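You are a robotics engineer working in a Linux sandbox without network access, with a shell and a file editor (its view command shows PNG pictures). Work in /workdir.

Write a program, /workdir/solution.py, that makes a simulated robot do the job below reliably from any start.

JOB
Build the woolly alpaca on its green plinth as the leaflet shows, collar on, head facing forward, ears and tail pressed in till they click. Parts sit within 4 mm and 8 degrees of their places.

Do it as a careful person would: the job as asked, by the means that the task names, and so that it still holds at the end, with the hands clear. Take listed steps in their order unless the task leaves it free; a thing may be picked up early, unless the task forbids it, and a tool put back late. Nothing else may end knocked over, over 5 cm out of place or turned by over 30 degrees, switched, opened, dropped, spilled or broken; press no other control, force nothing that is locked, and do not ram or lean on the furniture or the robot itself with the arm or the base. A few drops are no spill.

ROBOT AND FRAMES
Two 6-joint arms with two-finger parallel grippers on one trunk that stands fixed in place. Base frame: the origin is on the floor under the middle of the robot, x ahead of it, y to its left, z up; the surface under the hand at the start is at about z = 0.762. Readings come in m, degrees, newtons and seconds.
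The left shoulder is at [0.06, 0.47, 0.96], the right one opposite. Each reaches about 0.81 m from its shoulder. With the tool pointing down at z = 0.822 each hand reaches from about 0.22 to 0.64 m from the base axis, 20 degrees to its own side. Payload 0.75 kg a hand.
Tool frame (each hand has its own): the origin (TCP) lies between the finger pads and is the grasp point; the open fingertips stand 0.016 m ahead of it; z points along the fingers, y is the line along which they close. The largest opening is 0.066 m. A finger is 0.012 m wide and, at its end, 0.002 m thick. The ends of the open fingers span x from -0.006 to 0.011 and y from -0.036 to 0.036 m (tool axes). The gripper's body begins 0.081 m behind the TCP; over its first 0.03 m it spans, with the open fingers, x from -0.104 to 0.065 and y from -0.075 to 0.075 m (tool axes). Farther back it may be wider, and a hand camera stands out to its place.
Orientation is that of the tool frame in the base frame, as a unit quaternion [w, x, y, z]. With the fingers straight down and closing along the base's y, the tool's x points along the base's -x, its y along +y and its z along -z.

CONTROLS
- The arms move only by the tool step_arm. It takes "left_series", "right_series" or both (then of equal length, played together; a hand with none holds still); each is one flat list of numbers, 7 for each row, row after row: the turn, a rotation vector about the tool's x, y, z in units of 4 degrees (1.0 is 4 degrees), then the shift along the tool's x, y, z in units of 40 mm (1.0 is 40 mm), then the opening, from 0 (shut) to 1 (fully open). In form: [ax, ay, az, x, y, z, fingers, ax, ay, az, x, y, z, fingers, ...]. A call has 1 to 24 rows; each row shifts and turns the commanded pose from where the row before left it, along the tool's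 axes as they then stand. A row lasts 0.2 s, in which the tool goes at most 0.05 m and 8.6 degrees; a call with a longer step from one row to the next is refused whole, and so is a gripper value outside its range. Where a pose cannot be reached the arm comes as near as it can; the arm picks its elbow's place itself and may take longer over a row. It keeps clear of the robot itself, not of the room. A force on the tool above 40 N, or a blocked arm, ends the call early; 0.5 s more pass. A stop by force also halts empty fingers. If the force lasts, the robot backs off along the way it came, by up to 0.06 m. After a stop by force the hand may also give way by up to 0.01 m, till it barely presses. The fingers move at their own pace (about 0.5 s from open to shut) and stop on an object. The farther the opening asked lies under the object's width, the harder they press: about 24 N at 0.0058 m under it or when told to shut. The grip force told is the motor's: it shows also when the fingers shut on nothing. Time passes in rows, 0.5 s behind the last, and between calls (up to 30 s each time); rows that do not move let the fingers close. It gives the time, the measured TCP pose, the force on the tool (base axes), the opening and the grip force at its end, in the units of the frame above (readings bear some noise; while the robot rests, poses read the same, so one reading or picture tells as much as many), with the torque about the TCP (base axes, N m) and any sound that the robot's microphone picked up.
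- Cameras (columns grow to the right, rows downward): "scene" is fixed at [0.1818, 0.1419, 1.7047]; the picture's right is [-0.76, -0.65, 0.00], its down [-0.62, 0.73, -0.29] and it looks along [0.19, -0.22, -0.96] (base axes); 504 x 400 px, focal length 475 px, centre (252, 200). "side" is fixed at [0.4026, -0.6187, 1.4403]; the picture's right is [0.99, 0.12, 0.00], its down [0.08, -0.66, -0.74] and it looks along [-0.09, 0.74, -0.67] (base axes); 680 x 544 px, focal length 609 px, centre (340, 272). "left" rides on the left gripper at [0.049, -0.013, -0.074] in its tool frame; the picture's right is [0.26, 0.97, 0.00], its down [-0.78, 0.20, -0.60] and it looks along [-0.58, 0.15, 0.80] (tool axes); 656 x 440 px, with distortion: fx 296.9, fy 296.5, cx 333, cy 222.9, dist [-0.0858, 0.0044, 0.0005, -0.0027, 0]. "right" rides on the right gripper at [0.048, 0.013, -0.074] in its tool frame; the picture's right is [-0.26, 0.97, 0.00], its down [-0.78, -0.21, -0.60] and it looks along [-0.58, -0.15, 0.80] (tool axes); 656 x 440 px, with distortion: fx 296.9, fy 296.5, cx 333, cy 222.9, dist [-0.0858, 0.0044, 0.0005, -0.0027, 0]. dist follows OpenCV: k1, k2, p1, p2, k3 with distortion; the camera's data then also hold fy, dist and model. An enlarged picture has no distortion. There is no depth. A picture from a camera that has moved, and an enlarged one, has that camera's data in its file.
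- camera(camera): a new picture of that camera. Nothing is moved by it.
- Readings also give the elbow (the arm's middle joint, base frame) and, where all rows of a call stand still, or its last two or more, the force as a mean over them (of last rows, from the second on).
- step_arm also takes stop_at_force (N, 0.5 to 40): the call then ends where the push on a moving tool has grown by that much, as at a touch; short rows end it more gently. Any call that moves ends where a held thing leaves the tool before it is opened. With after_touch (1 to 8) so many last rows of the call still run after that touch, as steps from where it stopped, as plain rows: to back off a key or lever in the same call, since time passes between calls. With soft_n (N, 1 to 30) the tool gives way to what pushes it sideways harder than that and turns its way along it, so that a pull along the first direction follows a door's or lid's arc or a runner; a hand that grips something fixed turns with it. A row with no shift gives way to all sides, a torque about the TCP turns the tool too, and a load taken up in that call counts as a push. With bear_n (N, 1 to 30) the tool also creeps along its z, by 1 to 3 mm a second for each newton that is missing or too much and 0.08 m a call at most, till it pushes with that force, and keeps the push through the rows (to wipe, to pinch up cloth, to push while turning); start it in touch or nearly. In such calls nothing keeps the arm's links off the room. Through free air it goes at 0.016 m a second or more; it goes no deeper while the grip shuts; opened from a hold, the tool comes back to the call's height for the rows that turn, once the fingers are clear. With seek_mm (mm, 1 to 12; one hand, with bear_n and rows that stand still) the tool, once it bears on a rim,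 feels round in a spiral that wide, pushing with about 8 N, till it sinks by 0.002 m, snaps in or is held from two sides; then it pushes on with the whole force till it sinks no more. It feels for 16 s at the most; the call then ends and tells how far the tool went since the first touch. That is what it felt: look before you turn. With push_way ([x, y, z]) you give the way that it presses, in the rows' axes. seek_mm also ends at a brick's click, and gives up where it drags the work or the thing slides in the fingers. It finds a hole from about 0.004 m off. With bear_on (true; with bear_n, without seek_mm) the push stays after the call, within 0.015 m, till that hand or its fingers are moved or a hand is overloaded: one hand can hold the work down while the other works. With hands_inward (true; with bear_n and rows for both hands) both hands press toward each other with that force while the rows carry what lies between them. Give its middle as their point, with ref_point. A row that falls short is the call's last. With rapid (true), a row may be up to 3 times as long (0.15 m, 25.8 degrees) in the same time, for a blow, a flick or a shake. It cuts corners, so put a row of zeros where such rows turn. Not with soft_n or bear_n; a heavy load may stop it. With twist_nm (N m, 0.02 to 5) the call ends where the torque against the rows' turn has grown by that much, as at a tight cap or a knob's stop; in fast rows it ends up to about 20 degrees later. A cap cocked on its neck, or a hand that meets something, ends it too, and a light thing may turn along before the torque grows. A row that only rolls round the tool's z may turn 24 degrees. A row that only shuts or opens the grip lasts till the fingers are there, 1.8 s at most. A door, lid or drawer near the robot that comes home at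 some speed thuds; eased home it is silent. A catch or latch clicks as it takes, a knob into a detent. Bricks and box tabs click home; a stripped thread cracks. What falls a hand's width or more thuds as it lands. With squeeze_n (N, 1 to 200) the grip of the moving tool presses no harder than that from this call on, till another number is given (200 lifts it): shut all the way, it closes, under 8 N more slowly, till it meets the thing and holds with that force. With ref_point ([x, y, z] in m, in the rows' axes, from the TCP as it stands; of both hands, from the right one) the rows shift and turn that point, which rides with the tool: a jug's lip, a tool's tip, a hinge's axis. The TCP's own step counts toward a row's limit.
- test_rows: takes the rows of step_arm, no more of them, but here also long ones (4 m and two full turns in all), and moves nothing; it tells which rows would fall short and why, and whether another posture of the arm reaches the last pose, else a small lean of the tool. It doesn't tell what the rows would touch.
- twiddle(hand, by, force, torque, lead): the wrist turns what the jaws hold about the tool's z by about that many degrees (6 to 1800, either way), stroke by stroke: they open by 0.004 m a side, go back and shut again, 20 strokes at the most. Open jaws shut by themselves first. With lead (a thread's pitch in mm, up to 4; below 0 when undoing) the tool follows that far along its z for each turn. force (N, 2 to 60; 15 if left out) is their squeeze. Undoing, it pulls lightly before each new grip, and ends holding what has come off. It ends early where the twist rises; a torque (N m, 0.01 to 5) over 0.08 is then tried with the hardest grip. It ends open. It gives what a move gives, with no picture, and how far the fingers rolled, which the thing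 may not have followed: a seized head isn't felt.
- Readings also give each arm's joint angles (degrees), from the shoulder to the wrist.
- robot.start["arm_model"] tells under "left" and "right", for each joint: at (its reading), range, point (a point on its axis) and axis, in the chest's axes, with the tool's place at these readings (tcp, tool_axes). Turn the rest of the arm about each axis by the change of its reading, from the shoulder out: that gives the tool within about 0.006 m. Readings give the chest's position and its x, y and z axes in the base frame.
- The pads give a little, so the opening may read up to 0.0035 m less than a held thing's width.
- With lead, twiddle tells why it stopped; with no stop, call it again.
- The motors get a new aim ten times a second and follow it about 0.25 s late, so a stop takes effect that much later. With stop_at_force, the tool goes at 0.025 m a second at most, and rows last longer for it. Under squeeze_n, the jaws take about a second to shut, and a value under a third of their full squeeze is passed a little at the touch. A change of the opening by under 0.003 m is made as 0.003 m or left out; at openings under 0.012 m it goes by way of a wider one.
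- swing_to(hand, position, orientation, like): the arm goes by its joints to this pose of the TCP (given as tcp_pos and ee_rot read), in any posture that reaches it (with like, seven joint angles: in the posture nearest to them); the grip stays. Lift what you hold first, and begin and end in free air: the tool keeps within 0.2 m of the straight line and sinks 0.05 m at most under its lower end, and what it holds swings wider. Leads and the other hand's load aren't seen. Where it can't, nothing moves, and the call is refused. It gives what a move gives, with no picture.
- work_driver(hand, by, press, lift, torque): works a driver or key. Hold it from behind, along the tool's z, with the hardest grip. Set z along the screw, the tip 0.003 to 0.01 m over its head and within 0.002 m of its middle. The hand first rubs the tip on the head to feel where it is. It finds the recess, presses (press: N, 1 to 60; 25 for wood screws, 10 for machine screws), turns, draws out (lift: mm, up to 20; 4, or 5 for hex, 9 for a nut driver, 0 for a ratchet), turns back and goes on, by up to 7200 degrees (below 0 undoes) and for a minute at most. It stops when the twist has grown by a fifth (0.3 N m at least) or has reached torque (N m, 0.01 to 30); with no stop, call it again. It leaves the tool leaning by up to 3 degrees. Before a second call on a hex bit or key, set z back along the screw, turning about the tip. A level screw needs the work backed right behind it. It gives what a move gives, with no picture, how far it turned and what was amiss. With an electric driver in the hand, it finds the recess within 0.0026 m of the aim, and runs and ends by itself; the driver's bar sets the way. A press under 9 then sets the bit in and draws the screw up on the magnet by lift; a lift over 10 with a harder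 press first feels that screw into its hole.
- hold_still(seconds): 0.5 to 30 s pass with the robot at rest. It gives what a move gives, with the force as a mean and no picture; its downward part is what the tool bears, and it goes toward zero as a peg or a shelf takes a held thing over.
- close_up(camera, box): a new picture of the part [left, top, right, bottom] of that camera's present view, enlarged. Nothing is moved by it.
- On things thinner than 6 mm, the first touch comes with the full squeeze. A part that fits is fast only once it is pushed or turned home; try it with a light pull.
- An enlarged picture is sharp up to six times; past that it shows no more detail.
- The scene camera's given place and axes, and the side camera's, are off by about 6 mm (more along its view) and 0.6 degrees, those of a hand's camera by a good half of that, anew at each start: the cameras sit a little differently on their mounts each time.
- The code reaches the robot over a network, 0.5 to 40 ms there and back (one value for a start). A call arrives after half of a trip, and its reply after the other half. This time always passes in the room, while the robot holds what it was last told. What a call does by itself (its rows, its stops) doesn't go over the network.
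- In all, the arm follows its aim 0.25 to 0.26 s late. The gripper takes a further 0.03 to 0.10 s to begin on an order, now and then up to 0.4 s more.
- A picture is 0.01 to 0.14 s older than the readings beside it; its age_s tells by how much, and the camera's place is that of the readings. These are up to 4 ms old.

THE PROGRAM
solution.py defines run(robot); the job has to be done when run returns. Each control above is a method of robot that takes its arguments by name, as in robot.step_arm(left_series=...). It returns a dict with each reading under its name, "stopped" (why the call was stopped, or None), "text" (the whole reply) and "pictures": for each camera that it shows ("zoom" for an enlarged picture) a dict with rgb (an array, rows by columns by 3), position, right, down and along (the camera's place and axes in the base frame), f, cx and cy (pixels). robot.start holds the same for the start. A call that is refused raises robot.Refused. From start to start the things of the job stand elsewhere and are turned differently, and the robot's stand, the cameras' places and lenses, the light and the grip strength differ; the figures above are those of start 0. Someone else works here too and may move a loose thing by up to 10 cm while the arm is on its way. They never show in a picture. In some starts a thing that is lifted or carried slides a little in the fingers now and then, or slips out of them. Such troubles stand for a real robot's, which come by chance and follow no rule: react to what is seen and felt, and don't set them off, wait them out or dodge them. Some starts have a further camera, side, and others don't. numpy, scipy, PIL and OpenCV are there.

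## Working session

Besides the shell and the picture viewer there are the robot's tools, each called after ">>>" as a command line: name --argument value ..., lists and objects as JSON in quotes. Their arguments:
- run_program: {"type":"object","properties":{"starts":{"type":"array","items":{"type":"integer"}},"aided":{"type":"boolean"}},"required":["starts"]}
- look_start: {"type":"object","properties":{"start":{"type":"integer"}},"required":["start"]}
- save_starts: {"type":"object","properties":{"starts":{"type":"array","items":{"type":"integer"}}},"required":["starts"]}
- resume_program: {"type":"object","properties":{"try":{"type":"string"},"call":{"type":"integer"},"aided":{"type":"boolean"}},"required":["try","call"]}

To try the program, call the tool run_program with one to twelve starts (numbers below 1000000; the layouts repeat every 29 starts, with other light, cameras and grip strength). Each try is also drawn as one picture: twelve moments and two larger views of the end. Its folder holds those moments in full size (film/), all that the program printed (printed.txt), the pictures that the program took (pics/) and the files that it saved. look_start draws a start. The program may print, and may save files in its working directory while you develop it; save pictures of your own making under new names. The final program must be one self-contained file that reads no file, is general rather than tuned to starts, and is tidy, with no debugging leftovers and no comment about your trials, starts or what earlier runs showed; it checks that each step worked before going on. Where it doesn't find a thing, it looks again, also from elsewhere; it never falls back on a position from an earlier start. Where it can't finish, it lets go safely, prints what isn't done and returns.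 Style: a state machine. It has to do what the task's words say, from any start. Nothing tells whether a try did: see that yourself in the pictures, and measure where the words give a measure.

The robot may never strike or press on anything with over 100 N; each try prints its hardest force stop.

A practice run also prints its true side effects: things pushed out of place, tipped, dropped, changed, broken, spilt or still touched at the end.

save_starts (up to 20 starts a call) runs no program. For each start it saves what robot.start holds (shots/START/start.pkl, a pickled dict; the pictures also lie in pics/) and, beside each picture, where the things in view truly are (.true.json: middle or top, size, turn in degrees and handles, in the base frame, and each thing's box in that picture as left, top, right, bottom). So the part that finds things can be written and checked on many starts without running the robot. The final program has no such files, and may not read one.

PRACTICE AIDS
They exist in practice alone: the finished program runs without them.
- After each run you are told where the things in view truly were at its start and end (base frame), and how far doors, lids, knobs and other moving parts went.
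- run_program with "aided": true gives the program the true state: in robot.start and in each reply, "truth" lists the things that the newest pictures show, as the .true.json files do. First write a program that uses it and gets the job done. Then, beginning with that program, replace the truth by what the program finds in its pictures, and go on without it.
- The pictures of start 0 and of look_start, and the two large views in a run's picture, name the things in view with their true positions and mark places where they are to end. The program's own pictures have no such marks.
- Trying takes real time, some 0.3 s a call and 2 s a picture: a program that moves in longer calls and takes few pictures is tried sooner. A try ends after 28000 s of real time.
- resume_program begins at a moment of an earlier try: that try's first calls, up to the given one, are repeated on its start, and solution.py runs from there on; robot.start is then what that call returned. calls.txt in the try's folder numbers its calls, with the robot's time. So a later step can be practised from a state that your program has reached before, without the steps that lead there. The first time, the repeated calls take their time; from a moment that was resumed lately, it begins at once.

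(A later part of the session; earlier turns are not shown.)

View /workdir/runs/012_start4/film.png

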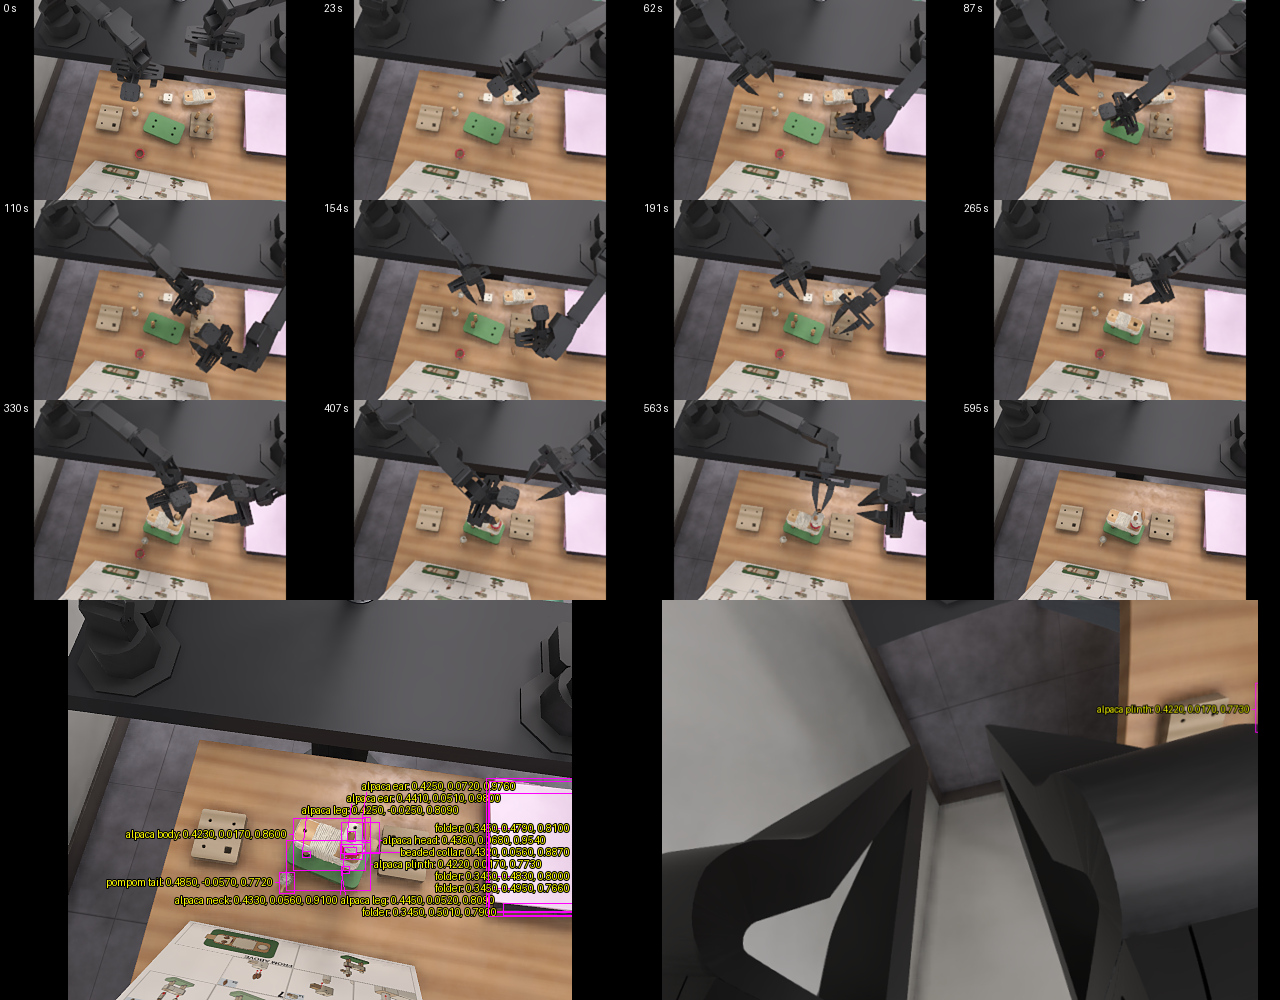

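```bash
cd /workdir && cut -c1-170 runs/012_start4/trace.txt | grep -v "times; it has" | sed -n '/===== body/,$p' | grep -v travel | head -260
```

```text
[261 226s] ===== body left 0.09 tilt 15.00 open 66.00
[261 226s] post 0.96
[264 230s] study [264] *body=0.88 [-0.18  0.07  0.04  0.17  0.06 -0.1 ] 0.01s
[268 233s] settle True 4 [ -5.94   3.1  -41.82] -> [-0.53 -0.15  0.11] [0.06 0.08 0.16]
[269 233s] study [269] *body=0.85 [-0.08 -0.01  0.04  0.07  0.06  0.04] 0.01s
[279 241s] settle False 10 [ -1.11  -0.64 -11.45] -> [-1.34  3.28 -5.27] [0.96 0.6  0.37]
[280 242s] width 51.20
[281 243s] width 51.20
[282 244s] settle False 1 [0. 0. 6.] -> [-1.92  2.75 -4.78] [0.63 0.38 0.24]
[282 244s] lift [ 1.82 -2.57 10.76 -0.63 -0.38 -0.24] [-0.3  0.3 -4.2]
[283 245s] settle False 1 [-1.92  2.75  1.22] -> [-2.75  3.08 -5.94] [ 0.93  0.69 -0.09]
[283 245s] lift [ 2.56 -2.82 17.92 -0.93 -0.69  0.09] [ 2.6 -3.3 -3.9]
[284 246s] settle False 1 [-2.75  3.08  0.06] -> [-0.79  0.42 -4.22] [ 0.4   0.21 -0.2 ]
[284 246s] lift [ 0.73 -0.31 22.21 -0.4  -0.21  0.2 ] [ 0.5  0.4 -4.8]
[286 247s] study [286] *body=0.91 neck=0.65 ear=0.29 tail=0.45 [-0.31  0.42  0.33  0.08 -0.21  0.13] 0.09s
[286 247s] width 51.20
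[286 247s] replan 0.06 0.00
[289 249s] study [288, 289] leg=0.61 *body=0.86 [ 0.33 -0.65 -0.56  0.08 -0.42 -0.11] 0.07s
[289 249s] where [-0.75 -2.27 38.47 -0.84  0.02 -0.17]
[292 252s] settle True 3 [ -1.99   1.21 -22.97] -> [-0.55 -0.57  1.19] [-0.1  -0.23 -0.39]
[294 252s] study [293, 294] *body=0.83 [ 0.43 -0.24 -0.32 -0.2  -0.22  0.09] 0.03s
[294 252s] where [ 1.   -1.13 14.18  0.03  0.12  0.55]
[296 253s] settle True 2 [-1.33 -0.71 -1.68] -> [ 0.25 -0.25 -0.51] [-0.16  0.12  0.33]
[297 254s] sink [ 0.89  0.21 10.43  0.25 -0.17 -0.17] F [-2.5  2.7 -1.1] lag [ 0.05 -0.04 -0.34 -0.24  0.73 -0.33]
[298 255s] sink [ 0.14 -0.9   8.43  0.05  0.11  0.38] F [ 5.9 -6.  -1.2] lag [-0.13  1.48 -0.54 -0.16  0.78 -0.05]
[299 256s] sink [ 0.31 -0.08  3.75 -0.01  0.22 -0.02] F [ 6.9 -7.2 -1.5] lag [-0.24  1.43  0.01  0.1   0.21 -0.26]
[300 256s] sink [-0.33  0.5   3.44 -0.2  -0.11 -0.14] F [-2.6  3.2 -1.4] lag [-0.1   0.01 -0.1  -0.14  0.52 -0.15]
[301 257s] sink [-0.51 -1.16  2.45 -0.34  0.26 -0.2 ] F [-1.8  1.8 -0.6] lag [ 0.01 -0.22 -0.21 -0.07  0.5  -0.42]
[302 258s] sink [-0.3  -0.15 -0.22 -0.    0.17 -0.08] F [-4.5  4.2  1.3] lag [-0.08 -0.28 -0.31  0.09  0.61 -0.55]
[304 258s] study [303, 304] *body=0.85 head=0.60 ear=0.58 [ 0.15  0.05 -0.03  0.04 -0.04  0.13] 0.08s
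[304 258s] where [ 0.05 -0.23 -0.37  0.04  0.1   0.23]
[310 263s] study [309, 310] *body=0.87 ear=0.56 [ 0.38 -0.2  -0.58  0.02 -0.76  0.1 ] 0.09s
[310 263s] RESULT body [-0.15 -0.42 -0.58 -0.74 -0.2   0.08]
[310 263s] ===== tail right 0.53 tilt 75.00 open 46.60
[310 263s] post 0.87
[313 268s] study [313] *tail=0.66 [-0.34  0.25  0.17 -0.19  0.25 -1.05] 0.07s
[317 271s] settle True 4 [ -2.24  -4.97 -29.09] -> [-1.26  0.72 -1.6 ] [-0.21  0.4  -0.04]
[318 271s] study [318] *tail=0.66 [ 0.01 -0.1  -0.01  0.27  0.    0.22] 0.07s
[328 279s] settle False 10 [ -0.92   0.41 -13.47] -> [-0.79 -1.58 -0.97] [-0.15  0.06  0.23]
[329 280s] width 22.00
[330 281s] width 22.00
[331 282s] settle False 1 [0. 0. 6.] -> [-3.29 -6.49 -5.89] [-0.74  0.56 -0.15]
[331 282s] lift [ 3.13  6.28 11.89  0.74 -0.56  0.15] [ 1.3  2.2 -2.1]
[332 283s] settle False 1 [-3.29 -6.49  0.11] -> [-1.79 -3.89 -3.91] [-0.58  0.5  -0.12]
[332 283s] lift [ 1.65  3.73 15.9   0.58 -0.5   0.12] [ 2.6  3.9 -2.4]
[333 284s] settle True 1 [-1.79 -3.89  2.09] -> [ 0.65 -1.25 -2.77] [-0.25  0.06 -0.19]
[333 284s] lift [-0.66  1.18 20.77  0.25 -0.06  0.19] [ 2.1  3.9 -3. ]
[335 285s] study [335] *tail=0.52 neck=0.41 [-0.06 -0.8   1.36 -2.36  2.12  0.69] 0.23s
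[335 285s] width 22.00
[335 285s] replan 0.29 0.00
[338 288s] study [337, 338] *tail=0.50 [ 1.37  0.72  0.59  0.   -0.93 -0.22] 0.22s
[338 288s] where [ 3.78  0.21 43.8  -1.14 -1.61 -0.19]
[341 291s] settle True 3 [ -1.29  -3.45 -26.81] -> [0.22 0.03 0.2 ] [ 0.11 -0.23  0.21]
[343 291s] study [342, 343] *tail=0.57 [ 0.12  0.45 -0.17 -0.29  0.04 -0.  ] 0.23s
[343 291s] where [-0.36  0.37 16.6   0.07  0.43 -0.13]
[344 292s] settle True 1 [ 0.53  0.13 -2.59] -> [-0.42 -0.19  0.65] [0.28 0.05 0.2 ]
[345 293s] sink [ 1.35  2.33 13.18  0.15 -0.33  0.5 ] F [-0.9 -0.9  2.8] lag [ 0.27 -0.66 -0.62  0.11  0.69  0.12]
[346 294s] sink [ 1.68  0.46 13.49 -0.05 -0.78 -0.15] F [-0.6  0.3  2.8] lag [ 0.46 -0.61 -0.74  0.51  0.02 -0.19]
[347 294s] sink [-1.37  0.51 13.39 -0.   -0.07 -0.02] F [ 2.2  3.2 -2.5] lag [ 0.5   0.89 -0.37  0.59  0.08 -0.22]
[348 295s] sink [ 2.08 -1.85 17.99 -0.44 -0.66  0.11] F [-2.1 -1.3 -0.5] lag [ 0.3  -0.22  0.41  0.18  0.26 -0.23]
[349 296s] sink [ 2.9   0.15 22.56  0.05 -0.57 -0.28] F [ 1.3  1.2 -2.9] lag [ 0.22  0.83 -0.21  0.56  0.5  -0.34]
[350 296s] sink [ 2.93  0.65 25.95  0.05 -0.58 -0.18] F [ 3.4  1.6 -2.7] lag [ 0.49  1.03 -0.67  1.1   0.3  -0.45]
[351 297s] sink [-0.78  0.73 25.58 -0.15 -0.24  0.3 ] F [ 3.4  2.  -2.5] lag [ 0.44  1.08 -0.41  0.65 -0.22 -0.31]
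[352 298s] sink [ 2.5  -1.23 28.68  0.08 -0.4  -0.23] F [-1.3 -2.  -1.5] lag [-0.03 -0.06  0.24  0.1   0.32 -0.15]
[353 299s] sink [ 3.57  0.53 34.68 -0.19 -0.88 -0.04] F [ 2.2  2.6 -2.9] lag [ 0.2   0.85 -0.32  0.45  0.55 -0.34]
[355 299s] study [354, 355] *tail=0.53 [ 0.22 -0.18  0.47 -1.54 -0.47 -0.28] 0.30s
[355 299s] where [ 2.72  0.93 34.99 -1.41  0.18 -0.62]
[357 301s] REPLY {'heard': 'thud'} None
[362 304s] study [361, 362] *tail=0.15 [ 0.01 -0.    0.    0.   -0.01 -0.  ] 0.20s
[362 304s] RESULT tail [ 0.  0. -0.  0.  0.  0.]
[362 304s] ===== neck right 0.41 tilt 37.50 open 46.10
[362 304s] post 0.64
[365 312s] study [365] *neck=0.78 [ 0.56 -0.45  0.06 -0.03 -0.18  0.4 ] 0.04s
[370 316s] settle True 5 [ -2.21  -4.27 -61.95] -> [ 0.84 -0.86  0.83] [-0.33  0.12 -0.36]
[371 316s] study [371] *neck=0.81 [-0.1   0.23  0.12  0.25  0.21  0.83] 0.04s
[374 318s] settle True 3 [  1.02  -1.11 -10.91] -> [-0.89 -0.3   0.62] [-0.14  0.06  0.03]
[375 319s] width 22.00
[376 320s] width 22.00
[377 321s] settle False 1 [0. 0. 6.] -> [-2.95 -2.14 -1.69] [-0.4   0.63  0.2 ]
[377 321s] lift [ 2.77  2.02  7.73  0.4  -0.63 -0.2 ] [ 0.4  0.7 -3.1]
[378 322s] settle True 1 [-2.95 -2.14  4.31] -> [-0.79 -0.9  -0.4 ] [-0.08  0.01 -0.23]
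[378 322s] lift [ 0.81  0.9  12.4   0.08 -0.01  0.23] [ 1.2  2.2 -3.7]
[379 323s] settle True 1 [-0.79 -0.9   5.6 ] -> [-1.44 -1.33 -1.59] [-0.29  0.3  -0.15]
[379 323s] lift [ 1.37  1.27 19.61  0.29 -0.3   0.15] [ 3.8  2.1 -2.7]
[381 324s] study [381] *neck=0.87 [-0.97  0.68 -0.52  0.71  0.73  0.49] 0.05s
[381 324s] width 22.00
[381 324s] replan 0.10 0.00
[384 329s] study [383, 384] *neck=0.80 ear=0.57 tail=0.14 [ 0.23 -0.49 -0.11 -0.47  0.35  0.56] 0.16s
[384 329s] where [ 4.24 -1.98 43.59  0.01 -0.7   0.6 ]
[390 333s] settle True 6 [ -2.65  -3.74 -24.61] -> [-0.03 -0.54  1.32] [-0.18  0.22 -0.09]
[392 333s] study [391, 392] *neck=0.81 ear=0.45 tail=0.30 [-0.1   0.24  0.16 -0.09  0.02  0.63] 0.10s
[392 333s] where [ 0.76  0.68 17.74 -0.12 -0.14  0.75]
[402 342s] settle False 10 [ 0.5  -0.9  -1.73] -> [-0.64  0.8  -0.23] [ 0.27  0.19 -0.15]
[403 342s] sink [ 1.57  0.19 16.1   0.23 -0.43  0.18] F [1.1 0.2 0.8] lag [ 0.08 -0.12 -0.76  0.4   0.52 -0.46]
[404 343s] sink [-0.16 -2.4  12.71 -0.25 -0.1  -0.38] F [-0.4 -2.4  0.6] lag [-0.12  0.02 -0.74 -0.15  0.36  0.12]
[405 344s] sink [ 0.08 -0.53 11.93 -0.25  0.03 -0.14] F [0.6 0.  1. ] lag [-0.04  0.01 -0.98 -0.49  0.65  0.32]
[406 344s] sink [ 0.7  -0.42 10.98  0.01 -0.06  0.33] F [0.7 0.5 5. ] lag [-0.04 -0.01 -1.25 -0.09  0.69 -0.34]
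[407 345s] sink [ 1.27 -1.05 10.62 -0.12 -0.48 -0.27] F [1.5 2.1 6.2] lag [-0.07 -0.08 -1.36 -0.17  0.51  0.11]
[408 346s] sink [-0.55 -0.24  7.29 -0.17  0.06  0.13] F [-0.8  1.1  2. ] lag [-0.06 -0.16 -1.02 -0.39  0.25  0.14]
[409 347s] sink [-0.92  0.35  3.65  0.02  0.29  0.15] F [0.6 0.4 1.8] lag [-0.06 -0.22 -1.07 -0.22  0.55 -0.44]
[410 347s] sink [ 0.33 -0.61  0.35  0.03 -0.15 -0.22] F [0.  1.2 3.2] lag [-0.1  -0.19 -1.22  0.05  0.61 -0.24]
[412 347s] study [411, 412] *neck=0.85 tail=0.21 [-0.31  0.54 -0.2   0.11  0.34  0.08] 0.24s
[412 347s] where [ 0.01 -0.28  0.28  0.37 -0.23  0.73]
[418 353s] study [417, 418] *neck=0.85 tail=0.14 [-0.28 -0.21  0.55  0.36  0.6   0.08] 0.23s
[418 353s] RESULT neck [-0.2   0.33  0.52  0.69 -0.17 -0.09]
[418 353s] ===== collar right 1.47 tilt 30.00 open 60.00
[418 353s] post 0.81
[421 358s] study [421] *collar=0.97 [-0.56 -0.13 -0.    0.06 -0.06 -0.01] 0.02s
[426 362s] settle True 5 [ -2.53  -3.33 -74.88] -> [-0.07 -0.   -0.46] [0.05 0.09 0.11]
[427 362s] study [427] *collar=0.98 [-0.02  0.17  0.01  0.04 -0.09 -0.02] 0.02s
[437 370s] settle False 10 [  0.31   0.42 -12.56] -> [-1.89 -0.53 -2.69] [-0.29  0.21  0.06]
[438 372s] width 35.60
[439 372s] width 35.60
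[440 374s] settle False 1 [0. 0. 6.] -> [3.06 4.81 5.44] [ 0.74 -0.8  -0.  ]
[440 374s] lift [-2.84 -4.61  0.65 -0.74  0.8   0.  ] [ 4.7  3.7 -1.7]
[441 375s] settle False 1 [ 3.06  4.81 11.44] -> [-2.79 -0.39 -2.66] [-0.14  0.25  0.17]
[441 375s] lift [ 2.71  0.37 14.63  0.14 -0.25 -0.17] [ 0.6  1.1 -2.7]
[442 375s] settle True 1 [-2.79 -0.39  3.34] -> [-0.86 -1.22 -1.67] [-0.1  -0.06 -0.16]
[442 375s] lift [ 0.88  1.19 19.67  0.1   0.06  0.16] [ 0.8  0.8 -1.9]
[444 376s] study [444] *collar=0.97 [ 1.37  1.57  2.33 -1.06 -1.41  0.32] 0.07s
[444 376s] width 35.60
[444 376s] replan 1.47 0.00
[447 379s] study [446, 447] *collar=0.96 ear=0.23 tail=0.06 [-0.34  0.33  0.46  0.47  0.4  -0.27] 0.15s
[447 379s] where [-0.05  2.27 98.54  0.93  0.98 -0.37]
[450 382s] settle True 3 [ -1.61  -1.29 -25.56] -> [ 0.41 -0.42 -0.15] [-0.02  0.12  0.17]
[452 382s] study [451, 452] *collar=0.92 [ 0.14 -0.39  0.29 -0.24 -0.2  -0.27] 0.05s
[452 382s] where [-0.65 -0.58 73.47  0.14 -0.29 -0.29]
[459 388s] settle True 7 [ 0.87 -0.28 -3.46] -> [ 0.03  0.02 -0.58] [-0.02  0.12 -0.08]
[460 388s] sink [ 0.16  0.98 68.99  0.18  0.19 -0.29] F [2.4 2.6 1.1] lag [ 0.14  0.29 -0.54 -0.15  0.19  0.28]
[461 389s] sink [ 0.82 -0.94 64.52 -0.24 -0.15  0.05] F [-0.8 -1.2 -0.7] lag [-0.06  0.22 -0.12 -0.17  0.15  0.18]
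[462 390s] sink [ 0.59 -0.28 65.75 -0.09 -0.1  -0.11] F [-4.1 -5.5 -1.3] lag [-0.07  0.16 -0.77 -0.39  0.92  0.53]
[463 391s] sink [-0.63  0.93 64.17  0.23  0.34 -0.19] F [1.5 0.9 1.2] lag [-0.09  0.11 -0.7  -0.18  0.54  0.6 ]
[464 391s] sink [-0.8   0.59 63.66  0.34  0.15  0.27] F [1.6 0.9 1. ] lag [-0.08  0.04 -0.85  0.    0.45  0.26]
[465 392s] sink [ 0.28 -0.52 54.81  0.01 -0.12  0.24] F [-1.1 -0.4  1.5] lag [-0.09 -0.07 -0.9  -0.03  0.7   0.05]
[466 393s] sink [-0.24  0.61 46.52  0.17  0.04 -0.01] F [0.4 0.8 1.8] lag [-0.07 -0.08 -1.16 -0.1   0.78  0.13]
[467 394s] sink [-0.43 -0.05 36.9   0.05  0.09 -0.09] F [0.6 0.5 1.8] lag [-0.04 -0.15 -1.06 -0.08  0.64  0.23]
[468 394s] sink [-0.12 -1.1  26.36 -0.02 -0.04  0.15] F [ 0.7 -0.1  1.8] lag [ 0.09 -0.36 -0.59 -0.02  0.45  0.04]
[469 395s] sink [ 0.52 -0.01 15.43 -0.18 -0.2  -0.11] F [0.2 0.8 2.1] lag [ 0.11 -0.2  -0.8  -0.28  0.69  0.33]
[470 396s] sink [-0.42  0.73 11.91 -0.04  0.08  0.11] F [-0.2  0.   2.6] lag [ 0.07  0.04 -1.34 -0.16  1.02  0.26]
[471 397s] sink [ 0.61  0.52  7.41 -0.05 -0.07 -0.1 ] F [ 4.   3.8 -0.7] lag [ 0.03  1.54 -1.52 -0.26  1.12  0.37]
[472 397s] sink [ 0.43  0.34  2.03  0.19  0.26 -0.3 ] F [1.8 1.5 4.4] lag [-0.1   0.19 -0.84 -0.01  0.3   0.32]
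[473 398s] sink [-0.36  3.    4.89  1.01  0.21  0.12] F [-0.7 -0.6  1.6] lag [-0.13 -0.17  0.39 -0.02  0.06  0.05]
[474 399s] sink [0.01 1.1  2.43 0.32 0.04 0.05] F [-3.1 -5.3  0. ] lag [-0.16 -0.22  0.12 -0.03 -0.11 -0.17]
[475 400s] sink [-0.29  1.01  2.12  0.25  0.12  0.03] F [-0.9 -2.2  1.4] lag [-0.18 -0.34 -0.27 -0.01  0.37 -0.16]
[476 400s] sink [-0.43  1.44  2.03  0.3   0.23 -0.18] F [-2.3 -4.4  3.9] lag [-0.19 -0.47 -0.67 -0.01  0.48  0.07]
[477 401s] sink [-1.16  1.94  1.96  0.37  0.47 -0.51] F [-2.6 -4.6  6.4] lag [-0.16 -0.59 -0.99  0.08  0.27  0.6 ]
[478 402s] sink [-0.99  1.86  1.83  0.51  0.45 -0.11] F [ 2.5  2.8 11.1] lag [-0.19 -0.75 -1.19  0.37 -0.26  0.53]
[480 402s] study [479, 480] *collar=0.92 [-0.12 -0.05  0.34 -1.27 -0.04 -0.09] 0.07s
[480 402s] where [-0.76  0.76  2.5  -0.09 -0.59  0.47]
[486 408s] study [485, 486] *collar=0.91 [-0.1  -0.51  0.17  0.11  0.84  0.28] 0.08s
[486 408s] RESULT collar [ 0.04 -0.12  0.19 -0.66  0.52  0.2 ]
[486 408s] ===== head left 0.76 tilt 7.50 open 56.00
[486 408s] post 1.82
[489 416s] study [489] *head=0.97 [-0.99  0.06  0.11  0.28  0.14  0.06] 0.03s
[493 419s] settle True 4 [ -3.08   2.11 -50.2 ] -> [ 0.42 -0.16  0.33] [0.38 0.11 0.16]
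[494 419s] study [494] *head=0.95 [-0.05  0.05 -0.01  0.16  0.07 -0.01] 0.02s
[497 421s] settle True 3 [  0.03  -0.4  -11.74] -> [-0.1   0.75  0.56] [0.24 0.02 0.08]
[498 423s] width 33.20
[499 423s] width 33.20
[500 424s] settle True 1 [0. 0. 6.] -> [-0.9   1.33  0.31] [0.27 0.04 0.09]
[500 424s] lift [ 0.89 -1.26  5.69 -0.27 -0.04 -0.09] [ 0.9  0.  -2.4]
[501 425s] settle False 1 [-0.9   1.33  6.31] -> [-1.78  3.03 -3.07] [0.82 0.41 0.14]
[501 425s] lift [ 1.67 -2.8  15.05 -0.82 -0.41 -0.14] [ 3.3 -5.3 -3.4]
[502 426s] settle True 1 [-1.78  3.03  2.93] -> [-0.09 -0.75 -0.78] [-0.36 -0.08 -0.26]
[502 426s] lift [ 0.1   0.64 18.78  0.36  0.08  0.26] [-0.4  0.2 -2.9]
[504 427s] study [504] *head=0.94 [-0.03  1.07  0.34  1.62 -0.17 -0.61] 0.03s
[504 427s] width 33.20
[504 427s] replan 0.05 0.00
[508 434s] study [507, 508] *head=0.93 [ 0.56  0.4   0.02  0.71 -0.45  0.07] 0.14s
[508 434s] where [ 1.71 -2.17 40.2  -0.68 -0.34  0.05]
[514 439s] settle True 6 [ -2.24  -1.21 -23.22] -> [-0.26  0.45 -0.53] [-0.11  0.02  0.37]
[516 439s] study [515, 516] *head=0.91 [-0.04 -0.03  0.18 -0.01 -0.    0.02] 0.10s
[516 439s] where [ 0.13 -0.37 17.7   0.1  -0.12 -0.36]
[526 446s] settle False 10 [-0.34 -0.05 -3.71] -> [-0.45  0.22 -1.08] [-0.05  0.12  0.3 ]
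[527 447s] sink [ 0.47 -1.19 11.28 -0.13  0.29  0.02] F [ 6.9 -7.3  0.9] lag [-0.11  1.45 -0.26  0.19  0.16 -0.56]
[528 448s] sink [ 1.51 -1.39 10.85 -0.2  -0.08  0.49] F [ 1.  -1.9 -1.4] lag [-0.24  1.39 -0.54 -0.    0.34 -0.19]
[529 449s] sink [ 1.06 -0.1   8.56 -0.06 -0.21 -0.2 ] F [ 3.1 -3.5  2.6] lag [-0.26  0.29 -0.5  -0.19  0.43 -0.15]
[530 449s] sink [ 0.18  0.11  3.76  0.03 -0.06 -0.13] F [ 4.6 -3.9  1.1] lag [-0.26  0.29 -0.06 -0.22  0.06 -0.33]
[531 450s] sink [-0.66 -0.91  3.04 -0.24  0.12 -0.1 ] F [ 3.  -3.5  1.5] lag [-0.24  0.35 -0.78 -0.24  0.52 -0.37]
[532 451s] sink [-0.58  0.02  0.35 -0.15  0.17 -0.03] F [ 7.3 -6.2  4.2] lag [-0.22  1.24 -0.72 -0.17  0.4  -0.39]
[534 451s] study [533, 534] *head=0.88 [-0.14  0.33  0.02  1.32 -0.21  0.02] 0.12s
[534 451s] where [ 0.62 -0.11  0.55  0.06 -1.15 -0.07]
[540 456s] study [539, 540] *head=0.91 tail=0.27 [ 1.23  1.05  0.47 -0.47  1.31  0.35] 0.24s
[540 456s] RESULT head [ 1.07 -0.76  0.48  1.12  0.74  0.26]
[540 456s] ===== ear left 2.46 tilt 90.00 open 34.40
[540 456s] post 0.54
[543 463s] study [543] *ear=0.78 [ 0.57  0.09  0.03  0.47  0.27 -0.84] 0.02s
[546 465s] settle True 3 [ -1.    4.  -27.7] -> [-1.43  0.43  0.33] [0.11 0.05 0.07]
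[547 465s] study [547] *ear=0.78 [-0.17  0.09  0.03  0.86  0.31  0.37] 0.01s
[552 469s] settle True 5 [ -2.23  -0.26 -11.55] -> [ 0.52  0.12 -0.3 ] [-0.05 -0.08  0.19]
[553 471s] width 10.80
[554 472s] width 10.80
[555 472s] settle True 1 [0. 0. 6.] -> [-1.29  1.09 -0.91] [0.12 0.09 0.08]
[555 472s] lift [ 1.26 -1.05  6.9  -0.12 -0.09 -0.08] [ 0.4 -0.2 -3. ]
[556 473s] settle False 1 [-1.29  1.09  5.09] -> [-3.36  2.67 -4.93] [0.63 0.77 0.1 ]
[556 473s] lift [ 3.15 -2.49 16.86 -0.63 -0.77 -0.1 ] [ 4.4 -3.4 -2.1]
[557 474s] settle True 1 [-3.36  2.67  1.07] -> [-0.81 -0.5  -0.37] [-0.23  0.18  0.26]
[557 474s] lift [ 0.76  0.45 18.36  0.23 -0.18 -0.26] [ 5.1 -3.1 -2.9]
[559 475s] study [559] *ear=0.88 [-0.35  0.2   2.13 -0.27  0.05 -0.55] 0.03s
[559 475s] width 10.80
[559 475s] replan 0.90 0.00
[563 483s] study [562, 563] *ear=0.88 [-0.08 -0.15  0.47  0.22  0.36 -0.42] 0.06s
[563 483s] where [ 0.54  1.02 40.78 -0.68 -0.62 -0.36]
[566 485s] settle True 3 [ -1.29  -0.28 -25.77] -> [-0.37  0.56 -1.13] [-0.04  0.08  0.3 ]
[568 485s] study [567, 568] *ear=0.88 [ 0.03 -0.13  0.11  0.02  0.02 -0.47] 0.04s
[568 485s] where [ 0.59  0.52 16.18 -0.12  0.02 -0.64]
[578 493s] settle False 10 [-0.76  0.22 -4.18] -> [-0.42  0.44  1.67] [-0.1  -0.15  0.07]
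[579 494s] sink [ 0.35  1.69  9.66 -0.18 -0.05  0.42] F [ 1.  -0.3  1.7] lag [-0.21 -0.69 -0.24 -0.33  0.82  0.48]
[580 495s] sink [ 1.32 -0.78  8.05  0.58 -0.23 -0.4 ] F [ 0.5 -0.5  1.6] lag [-0.25 -0.51 -0.47 -0.49  0.52  0.31]
[581 495s] sink [-0.3   0.12  6.11  0.13 -0.09 -0.02] F [ 0.6 -1.   0.7] lag [-0.28 -0.57 -0.39 -0.56  0.39  0.24]
[582 496s] sink [-0.4   0.36  3.1   0.05  0.04  0.06] F [ 1.3 -0.8  2.2] lag [-0.31 -0.55 -0.32 -0.53  0.32  0.17]
[583 497s] sink [-0.32  0.04  1.23  0.01 -0.09  0.08] F [ 0.9 -0.1  3.3] lag [-0.28 -0.64 -0.24 -0.38  0.25  0.09]
[584 498s] sink [-0.19  0.14  1.06 -0.07 -0.29  0.18] F [-0.3  1.3  5.2] lag [-0.21 -0.87 -0.2  -0.05  0.17  0.01]
[585 498s] sink [-0.01  0.03  0.91  0.01 -0.39 -0.27] F [-1.   1.9  6.6] lag [-0.12 -1.04 -0.17 -0.49 -0.09  0.42]
[586 499s] sink [-0.17  0.78  0.77 -0.23 -0.37  0.16] F [-1.7  2.   7.2] lag [-0.17 -1.24 -0.16 -0.35 -0.22  0.63]
[587 500s] sink [ 0.66  0.73  0.87  0.24 -0.34  0.22] F [-1.7  2.3  9.4] lag [-0.13 -1.34 -0.32 -0.01 -0.33  0.25]
[588 500s] sink [ 0.96  0.5   0.8   0.01 -0.38 -0.24] F [-1.7  1.3  9.4] lag [-0.14 -1.4  -0.54 -0.48 -0.44  0.36]
[589 501s] sink [ 0.8   1.16  0.56 -0.14 -0.33  0.18] F [-0.7  1.6 10. ] lag [-0.21 -1.47 -0.76 -0.34 -0.44  0.48]
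[590 502s] sink [ 0.99  0.47  0.27  0.24 -0.27 -0.06] F [ 1.7 -0.6 11.7] lag [-0.28 -1.51 -0.99 -0.49 -0.48  0.39]
[591 503s] sink [ 0.96  0.54  0.2   0.27 -0.39 -0.05] F [ 1.2 -0.1 12.6] lag [-0.35 -1.49 -1.2  -0.65 -0.72  0.3 ]
[592 504s] sink [ 0.95  0.55  0.09 -0.03 -0.44 -0.03] F [ 2.1 -0.7 12.5] lag [-0.44 -1.47 -1.41 -0.8  -0.96  0.51]
[594 504s] study [593, 594] *ear=0.94 [-0.28 -0.13  0.7  -0.29  0.04  0.41] 0.04s
[594 504s] where [-0.07  0.53  0.67 -0.29 -0.81  0.62]
[601 508s] study [600, 601] *ear=0.96 [-0.95  0.51  0.79 -0.29  0.05  0.04] 0.03s
[601 508s] RESULT ear [-0.6  -0.6   0.81 -0.28 -0.36  0.12]
[601 508s] ===== ear right 1.58 tilt 67.50 open 34.40
[601 508s] post 1.15
[604 515s] study [604] *ear=0.67 [ 0.44  0.72  0.34 -1.38 -0.46  2.76] 0.14s
[606 516s] settle True 2 [ -5.76  -5.67 -27.46] -> [ 0.32  0.22 -1.04] [-0.    0.15 -0.24]
[607 516s] study [607] *ear=0.77 [ 0.18 -0.04  0.16 -1.02 -1.02  0.43] 0.01s
[617 524s] settle False 10 [  0.6   -0.48 -13.05] -> [-1.19 -1.77 -1.9 ] [-0.29  0.31 -0.08]
[618 525s] width 10.80
[619 526s] width 10.80
[620 527s] settle False 1 [0. 0. 6.] -> [7.93 6.04 1.26] [ 0.59 -0.95  0.27]
[620 527s] lift [-7.66 -5.91  4.62 -0.59  0.95 -0.27] [ 1.8  2.  -2.8]
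[621 528s] settle False 1 [7.93 6.04 7.26] -> [-3.51 -6.27 -5.39] [-1.15  0.61  0.01]
[621 528s] lift [ 3.36  5.99 17.58  1.15 -0.61 -0.01] [-0.9  0.  -1.5]
[622 529s] settle False 1 [-3.51 -6.27  0.61] -> [-3.22 -4.47 -4.86] [-0.85  0.62 -0.08]
[622 529s] lift [ 3.06  4.27 23.    0.85 -0.62  0.08] [ 0.5  1.9 -2.4]
[624 530s] study [624] *ear=0.17 [0. 0. 0. 0. 0. 0.] 0.15s
[624 530s] width 10.80
[624 530s] replan 3.19 0.00
[627 535s] study [626, 627] *ear=0.27 [ 0.41 -0.59  0.61 -0.08 -0.02 -0.02] 0.35s
[627 535s] where [-0.8   0.37 53.1   1.2  -0.   -0.42]
[637 543s] settle False 10 [  0.54  -0.68 -38.1 ] -> [-0.38 -1.07 -7.49] [-0.35  0.72 -0.19]
[639 543s] study [638, 639] ear=0.47 *ear=0.25 tail=0.14 [ 0.36 -0.58 -0.23 -0.06  0.14  0.  ] 0.30s
[639 543s] where [ 0.07  0.51 22.45  0.37 -0.33  0.35]
[649 551s] settle False 10 [ -0.19  -0.53 -10.45] -> [-0.67 -1.93 -5.69] [-0.74  0.31 -0.04]
[650 552s] sink [ 0.45  1.4  18.41  0.44 -0.21  0.12] F [ 2.3  8.2 -1.7] lag [ 0.11  1.66 -0.49  0.04 -0.12  0.06]
[651 553s] sink [ 0.34 -1.11 18.17 -0.38 -0.17 -0.15] F [ 1.1  1.9 -2. ] lag [ 0.12  1.61 -0.77  0.03  0.31 -0.54]
[652 553s] sink [ 0.53 -0.27 18.16  0.25 -0.06 -0.24] F [-0.2 -2.1 -0.2] lag [ 0.09  0.3  -1.1   0.02  0.56 -0.57]
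[653 554s] sink [ 0.01  0.72 16.63  0.14 -0.03  0.15] F [-0.2  1.2  0.7] lag [ 0.09  0.26 -1.17 -0.01  0.4  -0.61]
[654 555s] sink [-0.13  0.1  12.74 -0.13  0.09  0.24] F [0.2 2.  0.4] lag [ 0.06  0.16 -0.8   0.03  0.1  -0.58]
[655 556s] sink [-0.15  0.1  11.63  0.2   0.19 -0.  ] F [-1.5 -2.9  0.8] lag [ 0.04  0.01 -0.88  0.25  0.07 -0.64]
[656 556s] sink [-0.19  0.42  7.98  0.14  0.25 -0.1 ] F [-1.1 -3.7  0.5] lag [ 0.02  0.18 -1.12  0.5   0.09 -0.57]
[657 557s] sink [ 0.43 -0.87  5.38 -0.05  0.01 -0.23] F [0.  0.1 1.2] lag [-0.01  0.18 -1.12  0.53  0.32 -0.54]
[658 558s] sink [ 0.64 -0.67  5.21  0.04 -0.15 -0.27] F [-0.8 -1.5  0.8] lag [-0.03  0.15 -1.41  0.47  0.67 -0.7 ]
[659 559s] sink [-0.19  0.55  4.95  0.1  -0.3   0.04] F [-0.4  1.7  4.2] lag [ 0.05  0.15 -1.64  0.21  0.78 -0.79]
[660 559s] sink [ 0.18  1.06  4.72  0.13 -0.69  0.26] F [-0.5  2.7  7. ] lag [ 0.15  0.13 -1.58 -0.54  0.65 -0.61]
[661 560s] sink [-0.89  1.53  4.32  0.27 -0.7   0.44] F [-1.4 -0.4  9. ] lag [ 0.33 -0.   -1.24 -1.38  0.33 -0.16]
```

```bash
cd /workdir && cut -c1-170 runs/012_start4/trace.txt | grep -v "times; it has" | tail -18; echo; cut -c1-150 runs/012_start19/trace.txt | grep -v "times; it has" | grep -E "=====|RESULT|REPLY|no plan|wall"; cut -c1-150 runs/012_start19/trace.txt | grep -v "times; it has" | sed -n '/===== tail/,/RESULT tail/p' | grep -v travel;  cut -c1-150 runs/012_start19/trace.txt | grep -v "times; it has" | sed -n '/===== ear/,$p' | grep -v travel
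```

```text
[679 573s] sink [ 0.23  0.18  9.52  0.19  0.1  -0.27] F [ 1.1  5.1 -0.6] lag [ 0.15  1.5  -1.7   0.2   0.61 -0.72]
[680 574s] sink [ 0.18 -0.48  8.39  0.07  0.13 -0.34] F [ 1.6  6.  -0.1] lag [ 0.14  1.59 -2.21  0.44  1.02 -0.95]
[681 575s] sink [ 0.3  -0.02  5.2   0.02 -0.3   0.41] F [2.3 7.3 1.7] lag [ 0.12  1.24 -1.22 -0.07  0.43 -0.44]
[682 576s] sink [ 0.49  2.69 13.74  1.63  0.06 -0.32] F [-2.5 -6.   0.1] lag [ 0.1   0.17 -0.87  0.14  0.31 -0.5 ]
[683 576s] sink [ 0.48  0.02 12.87 -0.33 -0.04 -0.08] F [ 2.6  7.1 -0.2] lag [-0.06  1.61 -1.59  0.3   0.37 -0.71]
[684 577s] sink [ 0.28 -1.    7.79 -0.21  0.02 -0.25] F [ 2.3  7.2 -0.7] lag [-0.08  1.78 -1.44  0.29  0.55 -0.53]
[685 578s] sink [-0.04 -0.43  4.94 -0.28  0.06  0.07] F [ 1.9  8.  -0.5] lag [-0.09  1.73 -1.36  0.39  0.56 -0.81]
[686 579s] sink [ 0.07 -0.24  4.97  0.16 -0.03 -0.1 ] F [-0.8 -2.5  1.6] lag [-0.09  0.18 -1.49  0.42  0.71 -0.91]
[687 579s] sink [ 0.01  0.17  4.91  0.44 -0.16 -0.18] F [-1.3  0.1  2.5] lag [-0.04  0.1  -1.64  0.23  0.85 -0.6 ]
[688 580s] sink [-0.14  1.67  4.77 -0.32 -0.61  0.73] F [-0.2  3.5  5.9] lag [ 0.13  0.   -1.56 -0.34  0.45 -0.43]
[689 581s] sink [-1.13  3.42  8.54  0.83  0.15  0.16] F [-2.  -6.6  0.1] lag [ 0.22  0.13 -0.69 -0.    0.08 -0.96]
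[691 581s] study [690, 691] ear=0.38 *ear=0.45 tail=0.13 [-3.45 -0.43 -4.33 -0.81 10.95 -0.11] 0.30s
[691 581s] where [-7.38  1.1   4.53 -2.48 10.57 -0.43]
[698 586s] study [697, 698] *ear=0.11 tail=0.09 [ 0.24  0.07  0.04 -0.    0.02  0.2 ] 0.27s
[698 586s] RESULT ear [-0.  0. -0.  0.  0.  0.]
[699 591s] travel left True [-12. -41. 120.   0. 100. -12.] err [-2.8 -0.9 -0.8  1.3 -0.2 -2.5] 0.0s
[700 595s] travel right True [-12. -41. 120.   0. 100. -12.] err [-2.  -1.7  0.1  1.2 -0.4 -1.7] 0.0s
[700 595s] wall 952.62 cpu 20.84

[34 47s] ===== leg left 0.41 tilt 30.00 open 35.70
[89 94s] RESULT leg [-0.03 -0.21 -0.34  0.09  0.17 -1.51]
[89 94s] ===== leg left 0.43 tilt 30.00 open 35.70
[137 134s] RESULT leg [-0.23 -0.88 -0.52 -0.45 -0.01 -0.31]
[137 134s] ===== leg right 0.26 tilt 37.50 open 35.70
[198 184s] RESULT leg [-0.03  0.04 -0.41  0.15  0.44  1.29]
[198 184s] ===== leg left 0.39 tilt 60.00 open 35.70
[255 228s] RESULT leg [-0.51  1.06 -0.13  1.8   1.41  0.09]
[255 228s] ===== body right 0.20 tilt 22.50 open 66.00
[299 261s] RESULT body [-0.53 -0.06 -0.34  0.34  0.18 -0.19]
[299 261s] ===== tail right 0.81 tilt 45.00 open 46.60
[354 304s] RESULT tail [ 0.3  -0.68  3.86 -0.71 -1.03  0.03]
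[354 304s] ===== neck right 0.32 tilt 37.50 open 46.10
[418 354s] RESULT neck [ 0.36  0.07  0.71  0.2  -0.15 -0.17]
[418 354s] ===== collar right 1.54 tilt 22.50 open 60.00
[478 406s] RESULT collar [ 0.69  0.5   0.37 -0.73 -1.29 -0.19]
[478 406s] ===== head right 0.19 tilt 22.50 open 56.00
[542 452s] RESULT head [ 1.51 -0.3  -1.78 -1.15  1.84  0.37]
[542 452s] no plan ear
[542 452s] ===== ear right 0.97 tilt 75.00 open 34.40
[613 510s] REPLY {'heard': 'thud'} None
[618 513s] RESULT ear [ 0.  0. -0.  0.  0.  0.]
[620 521s] wall 830.41 cpu 20.29
[299 261s] ===== tail right 0.81 tilt 45.00 open 46.60
[299 261s] post 0.82
[302 267s] study [302] ear=0.43 *tail=0.68 [ 0.54  0.31 -0.03 -0.34  0.29 -0.01] 0.01s
[305 269s] settle True 3 [ -2.98  -3.13 -26.84] -> [-0.01  0.31 -0.08] [-0.02  0.2  -0.17]
[306 269s] study [306] ear=0.38 *tail=0.64 [-0.07  0.08  0.14 -0.32 -0.26 -0.58] 0.12s
[314 275s] settle True 8 [  0.36  -0.11 -11.27] -> [ 0.19 -0.4  -1.32] [ 0.2  -0.03 -0.17]
[315 276s] width 22.40
[316 277s] width 22.40
[317 278s] settle True 1 [0. 0. 6.] -> [0.5  0.29 0.46] [-0.21 -0.29  0.06]
[317 278s] lift [-0.43 -0.33  5.59  0.21  0.29 -0.06] [ 1.9  1.1 -2.6]
[318 278s] settle False 1 [0.5  0.29 6.46] -> [-3.11 -2.55 -3.25] [-0.54  0.59  0.35]
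[318 278s] lift [ 2.98  2.48 15.18  0.54 -0.59 -0.35] [ 0.7 -0.2 -2.8]
[319 279s] settle False 1 [-3.11 -2.55  2.75] -> [-3.05 -4.15 -4.59] [-0.82  0.57 -0.15]
[319 279s] lift [ 2.91  3.93 22.53  0.82 -0.57  0.15] [ 3.9  3.5 -2.5]
[321 280s] study [321] ear=0.35 *tail=0.66 [ 0.36 -0.31  1.8   0.07 -1.51  0.12] 0.15s
[321 280s] width 22.40
[321 280s] replan 0.53 0.00
[324 285s] study [323, 324] *tail=0.68 [ 0.39  0.27 -0.16 -0.83  0.29  0.16] 0.13s
[324 285s] where [ 2.48 -1.22 39.94 -0.48  0.17  0.23]
[327 287s] settle True 3 [ -2.01  -1.62 -22.96] -> [-0.36 -0.34  1.26] [-0.22  0.24  0.26]
[329 287s] study [328, 329] *tail=0.66 [-0.02 -0.17  0.4  -0.47  0.21 -0.16] 0.19s
[329 287s] where [-0.06 -0.66 16.23 -0.19  0.18 -0.48]
[330 288s] settle True 1 [-0.53  0.36 -2.24] -> [-0.27 -0.2  -0.33] [0.08 0.06 0.24]
[331 289s] sink [-0.23  0.06 11.8  -0.07 -0.05  0.01] F [-0.9 -0.6  1.2] lag [ 0.33 -0.28 -0.21 -0.95 -0.03  0.87]
[332 290s] sink [-0.36  0.07  8.83  0.09  0.09 -0.01] F [-1.4 -1.8  0.8] lag [ 0.31 -0.27 -0.17 -0.87  0.19  0.86]
[333 290s] sink [-0.26 -0.11  6.54  0.06  0.12  0.05] F [ 0.2 -1.4  1.8] lag [ 0.27 -0.28 -0.27 -0.92  0.45  0.91]
[334 291s] sink [-0.05  0.6   1.91  0.11  0.38 -0.06] F [-2.9 -3.8  1.3] lag [ 0.04  0.   -0.56 -1.5   0.75  1.62]
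[335 292s] sink [ 1.65 -0.51  1.7  -0.32 -0.52 -0.12] F [-0.8  0.6  2.2] lag [ 0.14 -0.08 -0.59 -1.66  0.22  1.68]
[336 292s] sink [ 1.26  0.15  1.07  0.11 -0.68  0.17] F [1.1 0.4 7. ] lag [ 0.05 -0.2  -0.39  0.05 -0.48 -0.03]
[337 293s] sink [ 0.03  0.15  1.35 -0.16  0.14 -0.11] F [-2.3 -2.3  1.8] lag [ 0.08 -0.41  0.5  -1.21 -0.1   1.24]
[338 294s] sink [ 1.39  0.5   1.72 -0.24 -0.48  0.6 ] F [-0.3  0.3  0.9] lag [ 0.04 -0.52  0.11 -0.14  0.15 -0.32]
[339 295s] sink [ 1.53 -0.03  1.19  0.18 -0.51 -0.04] F [-3.  -3.   4.6] lag [-0.08 -0.55  0.03  1.   -0.11 -1.04]
[340 295s] sink [ 1.46 -0.03  1.15 -0.2  -0.24 -0.14] F [-3.2 -3.2  5.6] lag [ 0.04 -0.59 -0.26  0.27 -0.19 -0.29]
[341 296s] sink [ 1.59  0.1   1.06 -0.05 -0.32 -0.27] F [0.7 1.7 7.3] lag [ 0.18 -0.64 -0.49 -0.59 -0.4   0.83]
[342 297s] sink [ 1.23  0.28  1.04  0.02 -0.25  0.09] F [-1.2 -1.4  7.3] lag [ 0.19 -0.69 -0.78 -0.44 -0.26  0.71]
[343 298s] sink [ 1.3   0.24  1.01  0.08 -0.38  0.29] F [0.7 0.7 7.6] lag [ 0.11 -0.74 -1.    0.5  -0.14 -0.31]
[344 298s] sink [ 1.23  0.29  0.85 -0.08 -0.21 -0.14] F [ 1.5  1.6 11.5] lag [ 0.08 -0.81 -1.24 -0.06 -0.18  0.37]
[345 299s] sink [ 1.64  0.37  0.87 -0.17 -0.44 -0.09] F [ 1.1  1.5 11.2] lag [ 0.21 -0.9  -1.35 -0.24 -0.53  0.58]
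[347 299s] study [346, 347] *tail=0.66 [ 0.48  0.74 -0.96  1.87 -0.91 -1.03] 0.22s
[347 299s] where [ 2.87 -0.25  0.06 -0.21 -2.55 -1.21]
[354 304s] study [353, 354] *tail=0.65 [ 0.6  -0.2   3.86  0.57 -1.14 -0.11] 0.26s
[354 304s] RESULT tail [ 0.3  -0.68  3.86 -0.71 -1.03  0.03]
[542 452s] ===== ear right 0.97 tilt 75.00 open 34.40
[542 452s] post 0.20
[545 458s] study [545] ear=0.46 *ear=0.50 [-0.8  -0.04 -0.06 -0.13  2.64 -0.33] 0.14s
[550 462s] settle True 5 [ -3.19  -2.   -74.09] -> [ 0.13 -1.1   1.84] [-0.09  0.21  0.27]
[551 462s] study [551] ear=0.59 *ear=0.39 [-0.01 -0.03 -0.   -0.01  0.08  0.  ] 0.10s
[561 470s] settle False 10 [ 0.19 -1.74 -9.97] -> [-3.58 -1.86 -2.62] [-0.23  0.46  0.13]
[562 470s] width 10.90
[563 471s] width 10.90
[564 472s] settle False 1 [0. 0. 6.] -> [-4.2  -4.07 -5.8 ] [-0.73  0.77  0.23]
[564 472s] lift [ 4.03  3.87 11.93  0.73 -0.77 -0.23] [-1.7 -0.6 -0.9]
[565 473s] settle False 1 [-4.2  -4.07  0.2 ] -> [ 0.56 -0.39  4.02] [ 0.11 -0.35 -0.08]
[565 473s] lift [-0.49  0.43  7.95 -0.11  0.35  0.08] [ 8.6  5.9 -3.2]
[566 474s] settle False 1 [ 0.56 -0.39 10.02] -> [ 2.65  2.34 -2.2 ] [ 0.82 -0.66 -0.05]
[566 474s] lift [-2.49 -2.14 20.06 -0.82  0.66  0.05] [ 0.7 -0.3 -1.4]
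[568 475s] study [568] ear=0.36 *ear=0.45 [ 0.99 -0.57  2.56 -7.85 -0.28  2.66] 0.16s
[568 475s] width 10.90
[568 475s] replan 0.03 0.00
[572 481s] study [571, 572] head=0.64 *ear=0.33 [-0.3   0.37 -0.93  0.01  0.03  0.02] 0.23s
[572 481s] where [ 1.44  1.92 43.03  0.64 -1.    0.6 ]
[575 484s] settle True 3 [  0.62  -1.66 -28.08] -> [-0.14  0.17  1.11] [ 0.17 -0.2   0.08]
[577 484s] study [576, 577] *ear=0.33 [ 0.99  0.62 -0.16 -0.03  0.   -0.01] 0.29s
[577 484s] where [ 1.17 -1.04 13.46  0.17  0.05 -0.09]
[587 492s] settle False 10 [-1.55 -0.13 -1.48] -> [ 1.13 -0.54  0.29] [0.36 0.17 0.02]
[588 492s] sink [ 0.01  1.23 11.35  0.08 -0.25  0.06] F [0.3 0.  3.1] lag [ 0.2  -0.32 -0.49  0.41  0.2  -0.4 ]
[589 493s] sink [-0.41  1.41 10.9   0.05 -0.22  0.33] F [-2.  -0.7  5.6] lag [ 0.21 -0.55 -0.42 -0.08  0.09 -0.01]
[590 494s] sink [ 3.09  0.44 11.62 -0.02 -0.52  0.13] F [-2.5 -2.1  2.7] lag [ 0.21 -0.36  0.07 -0.27  0.05  0.18]
[591 495s] sink [ 2.03 -2.51 11.95  0.09 -0.48 -0.3 ] F [ 2.9  2.5 -2.9] lag [-0.02  1.47 -0.32 -0.14 -0.15  0.16]
[592 495s] sink [-0.12 -2.15 11.6  -0.29 -0.24 -0.3 ] F [ 2.7  3.3 -2.2] lag [-0.15  1.23 -0.26  0.21 -0.16 -0.38]
[593 496s] sink [ 1.46  0.01 14.28 -0.1  -0.58 -0.  ] F [-1.2 -1.   1.1] lag [-0.14  0.07  0.43  0.24 -0.11 -0.51]
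[594 497s] sink [ 0.86  0.29 16.46 -0.02 -0.45  0.  ] F [ 1.1  2.3 -3.4] lag [-0.1   1.07  0.04  0.3   0.   -0.56]
[595 498s] sink [ 0.39  0.36 15.55  0.03  0.02 -0.02] F [ 2.2  2.6 -2.8] lag [ 0.11  0.9  -0.12  0.33  0.34 -0.52]
[596 498s] sink [ 0.2   0.73 16.63  0.16 -0.24  0.03] F [ 1.6  0.9 -0.4] lag [ 0.18  0.   -0.21  0.33  0.53 -0.34]
[597 499s] sink [ 0.49  0.86 17.39  0.17 -0.45  0.07] F [1.1 0.5 0.4] lag [ 0.25 -0.19 -0.29  0.34  0.33 -0.21]
[598 500s] sink [-0.17 -0.83 14.3   0.03  0.22  0.18] F [-1.1 -1.1  1.4] lag [ 0.01 -0.2  -0.33 -0.39  0.21  0.39]
[599 500s] sink [ 0.42 -1.61 12.97  0.03  0.09 -0.33] F [0.9 1.5 2. ] lag [-0.1  -0.34 -0.47 -0.06  0.62  0.23]
[600 501s] sink [ 0.1  -0.73 11.27 -0.2  -0.22 -0.06] F [-0.8  1.1  2.1] lag [-0.15 -0.36 -0.45  0.17  0.42 -0.06]
[601 502s] sink [ 0.02  0.68 11.24 -0.32 -0.37  0.33] F [0.  0.4 3.8] lag [-0.18 -0.55 -0.44 -0.31  0.23 -0.07]
[602 503s] sink [ 0.38 -0.29 11.11  0.34 -0.35 -0.19] F [ 0.4 -0.6  6.3] lag [-0.17 -0.68 -0.47  0.01 -0.2   0.02]
[603 503s] sink [ 0.27  1.61 10.62 -0.15 -0.32  0.35] F [-2.6 -1.   8.5] lag [-0.1  -0.78 -0.53 -0.31 -0.38  0.11]
[604 504s] sink [ 0.28  0.72 10.73 -0.02 -0.32  0.16] F [-1.7 -2.7  7.8] lag [ 0.07 -0.97 -0.59 -0.51 -0.47  0.23]
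[605 505s] sink [ 0.72 -0.44 10.73  0.26 -0.4  -0.19] F [-1.7 -2.5 10.8] lag [ 0.07 -1.05 -0.68 -0.21 -0.69  0.24]
[606 506s] sink [ 0.88 -0.15 10.43 -0.02 -0.39 -0.07] F [-1.6 -0.2 11. ] lag [ 0.09 -1.09 -0.82  0.27 -0.9   0.06]
[607 506s] sink [ 0.56  0.31 10.41 -0.05 -0.26  0.08] F [-0.6 -0.4  9.9] lag [ 0.1  -1.25 -0.96  0.16 -0.87  0.08]
[608 507s] sink [ 0.43  0.43 10.31 -0.13 -0.25  0.15] F [-0.2  0.3 12.3] lag [ 0.1  -1.42 -1.07 -0.06 -0.84  0.11]
[609 508s] sink [ 0.61 -0.38 10.11 -0.06 -0.31 -0.13] F [-0.6  0.4 13.3] lag [ 0.12 -1.54 -1.17  0.22 -0.9  -0.16]
[611 508s] study [610, 611] *ear=0.32 [ 0.51  0.25 -0.07  0.05  0.05 -0.02] 0.30s
[611 508s] where [ 0.54 -1.46  9.84  0.43 -0.44  0.21]
[613 510s] REPLY {'heard': 'thud'} None
[618 513s] study [617, 618] *ear=0.07 [ 0.01  0.11  0.02 -0.22 -0.07 -0.21] 0.25s
[618 513s] RESULT ear [ 0.  0. -0.  0.  0.  0.]
[620 521s] wall 830.41 cpu 20.29
```

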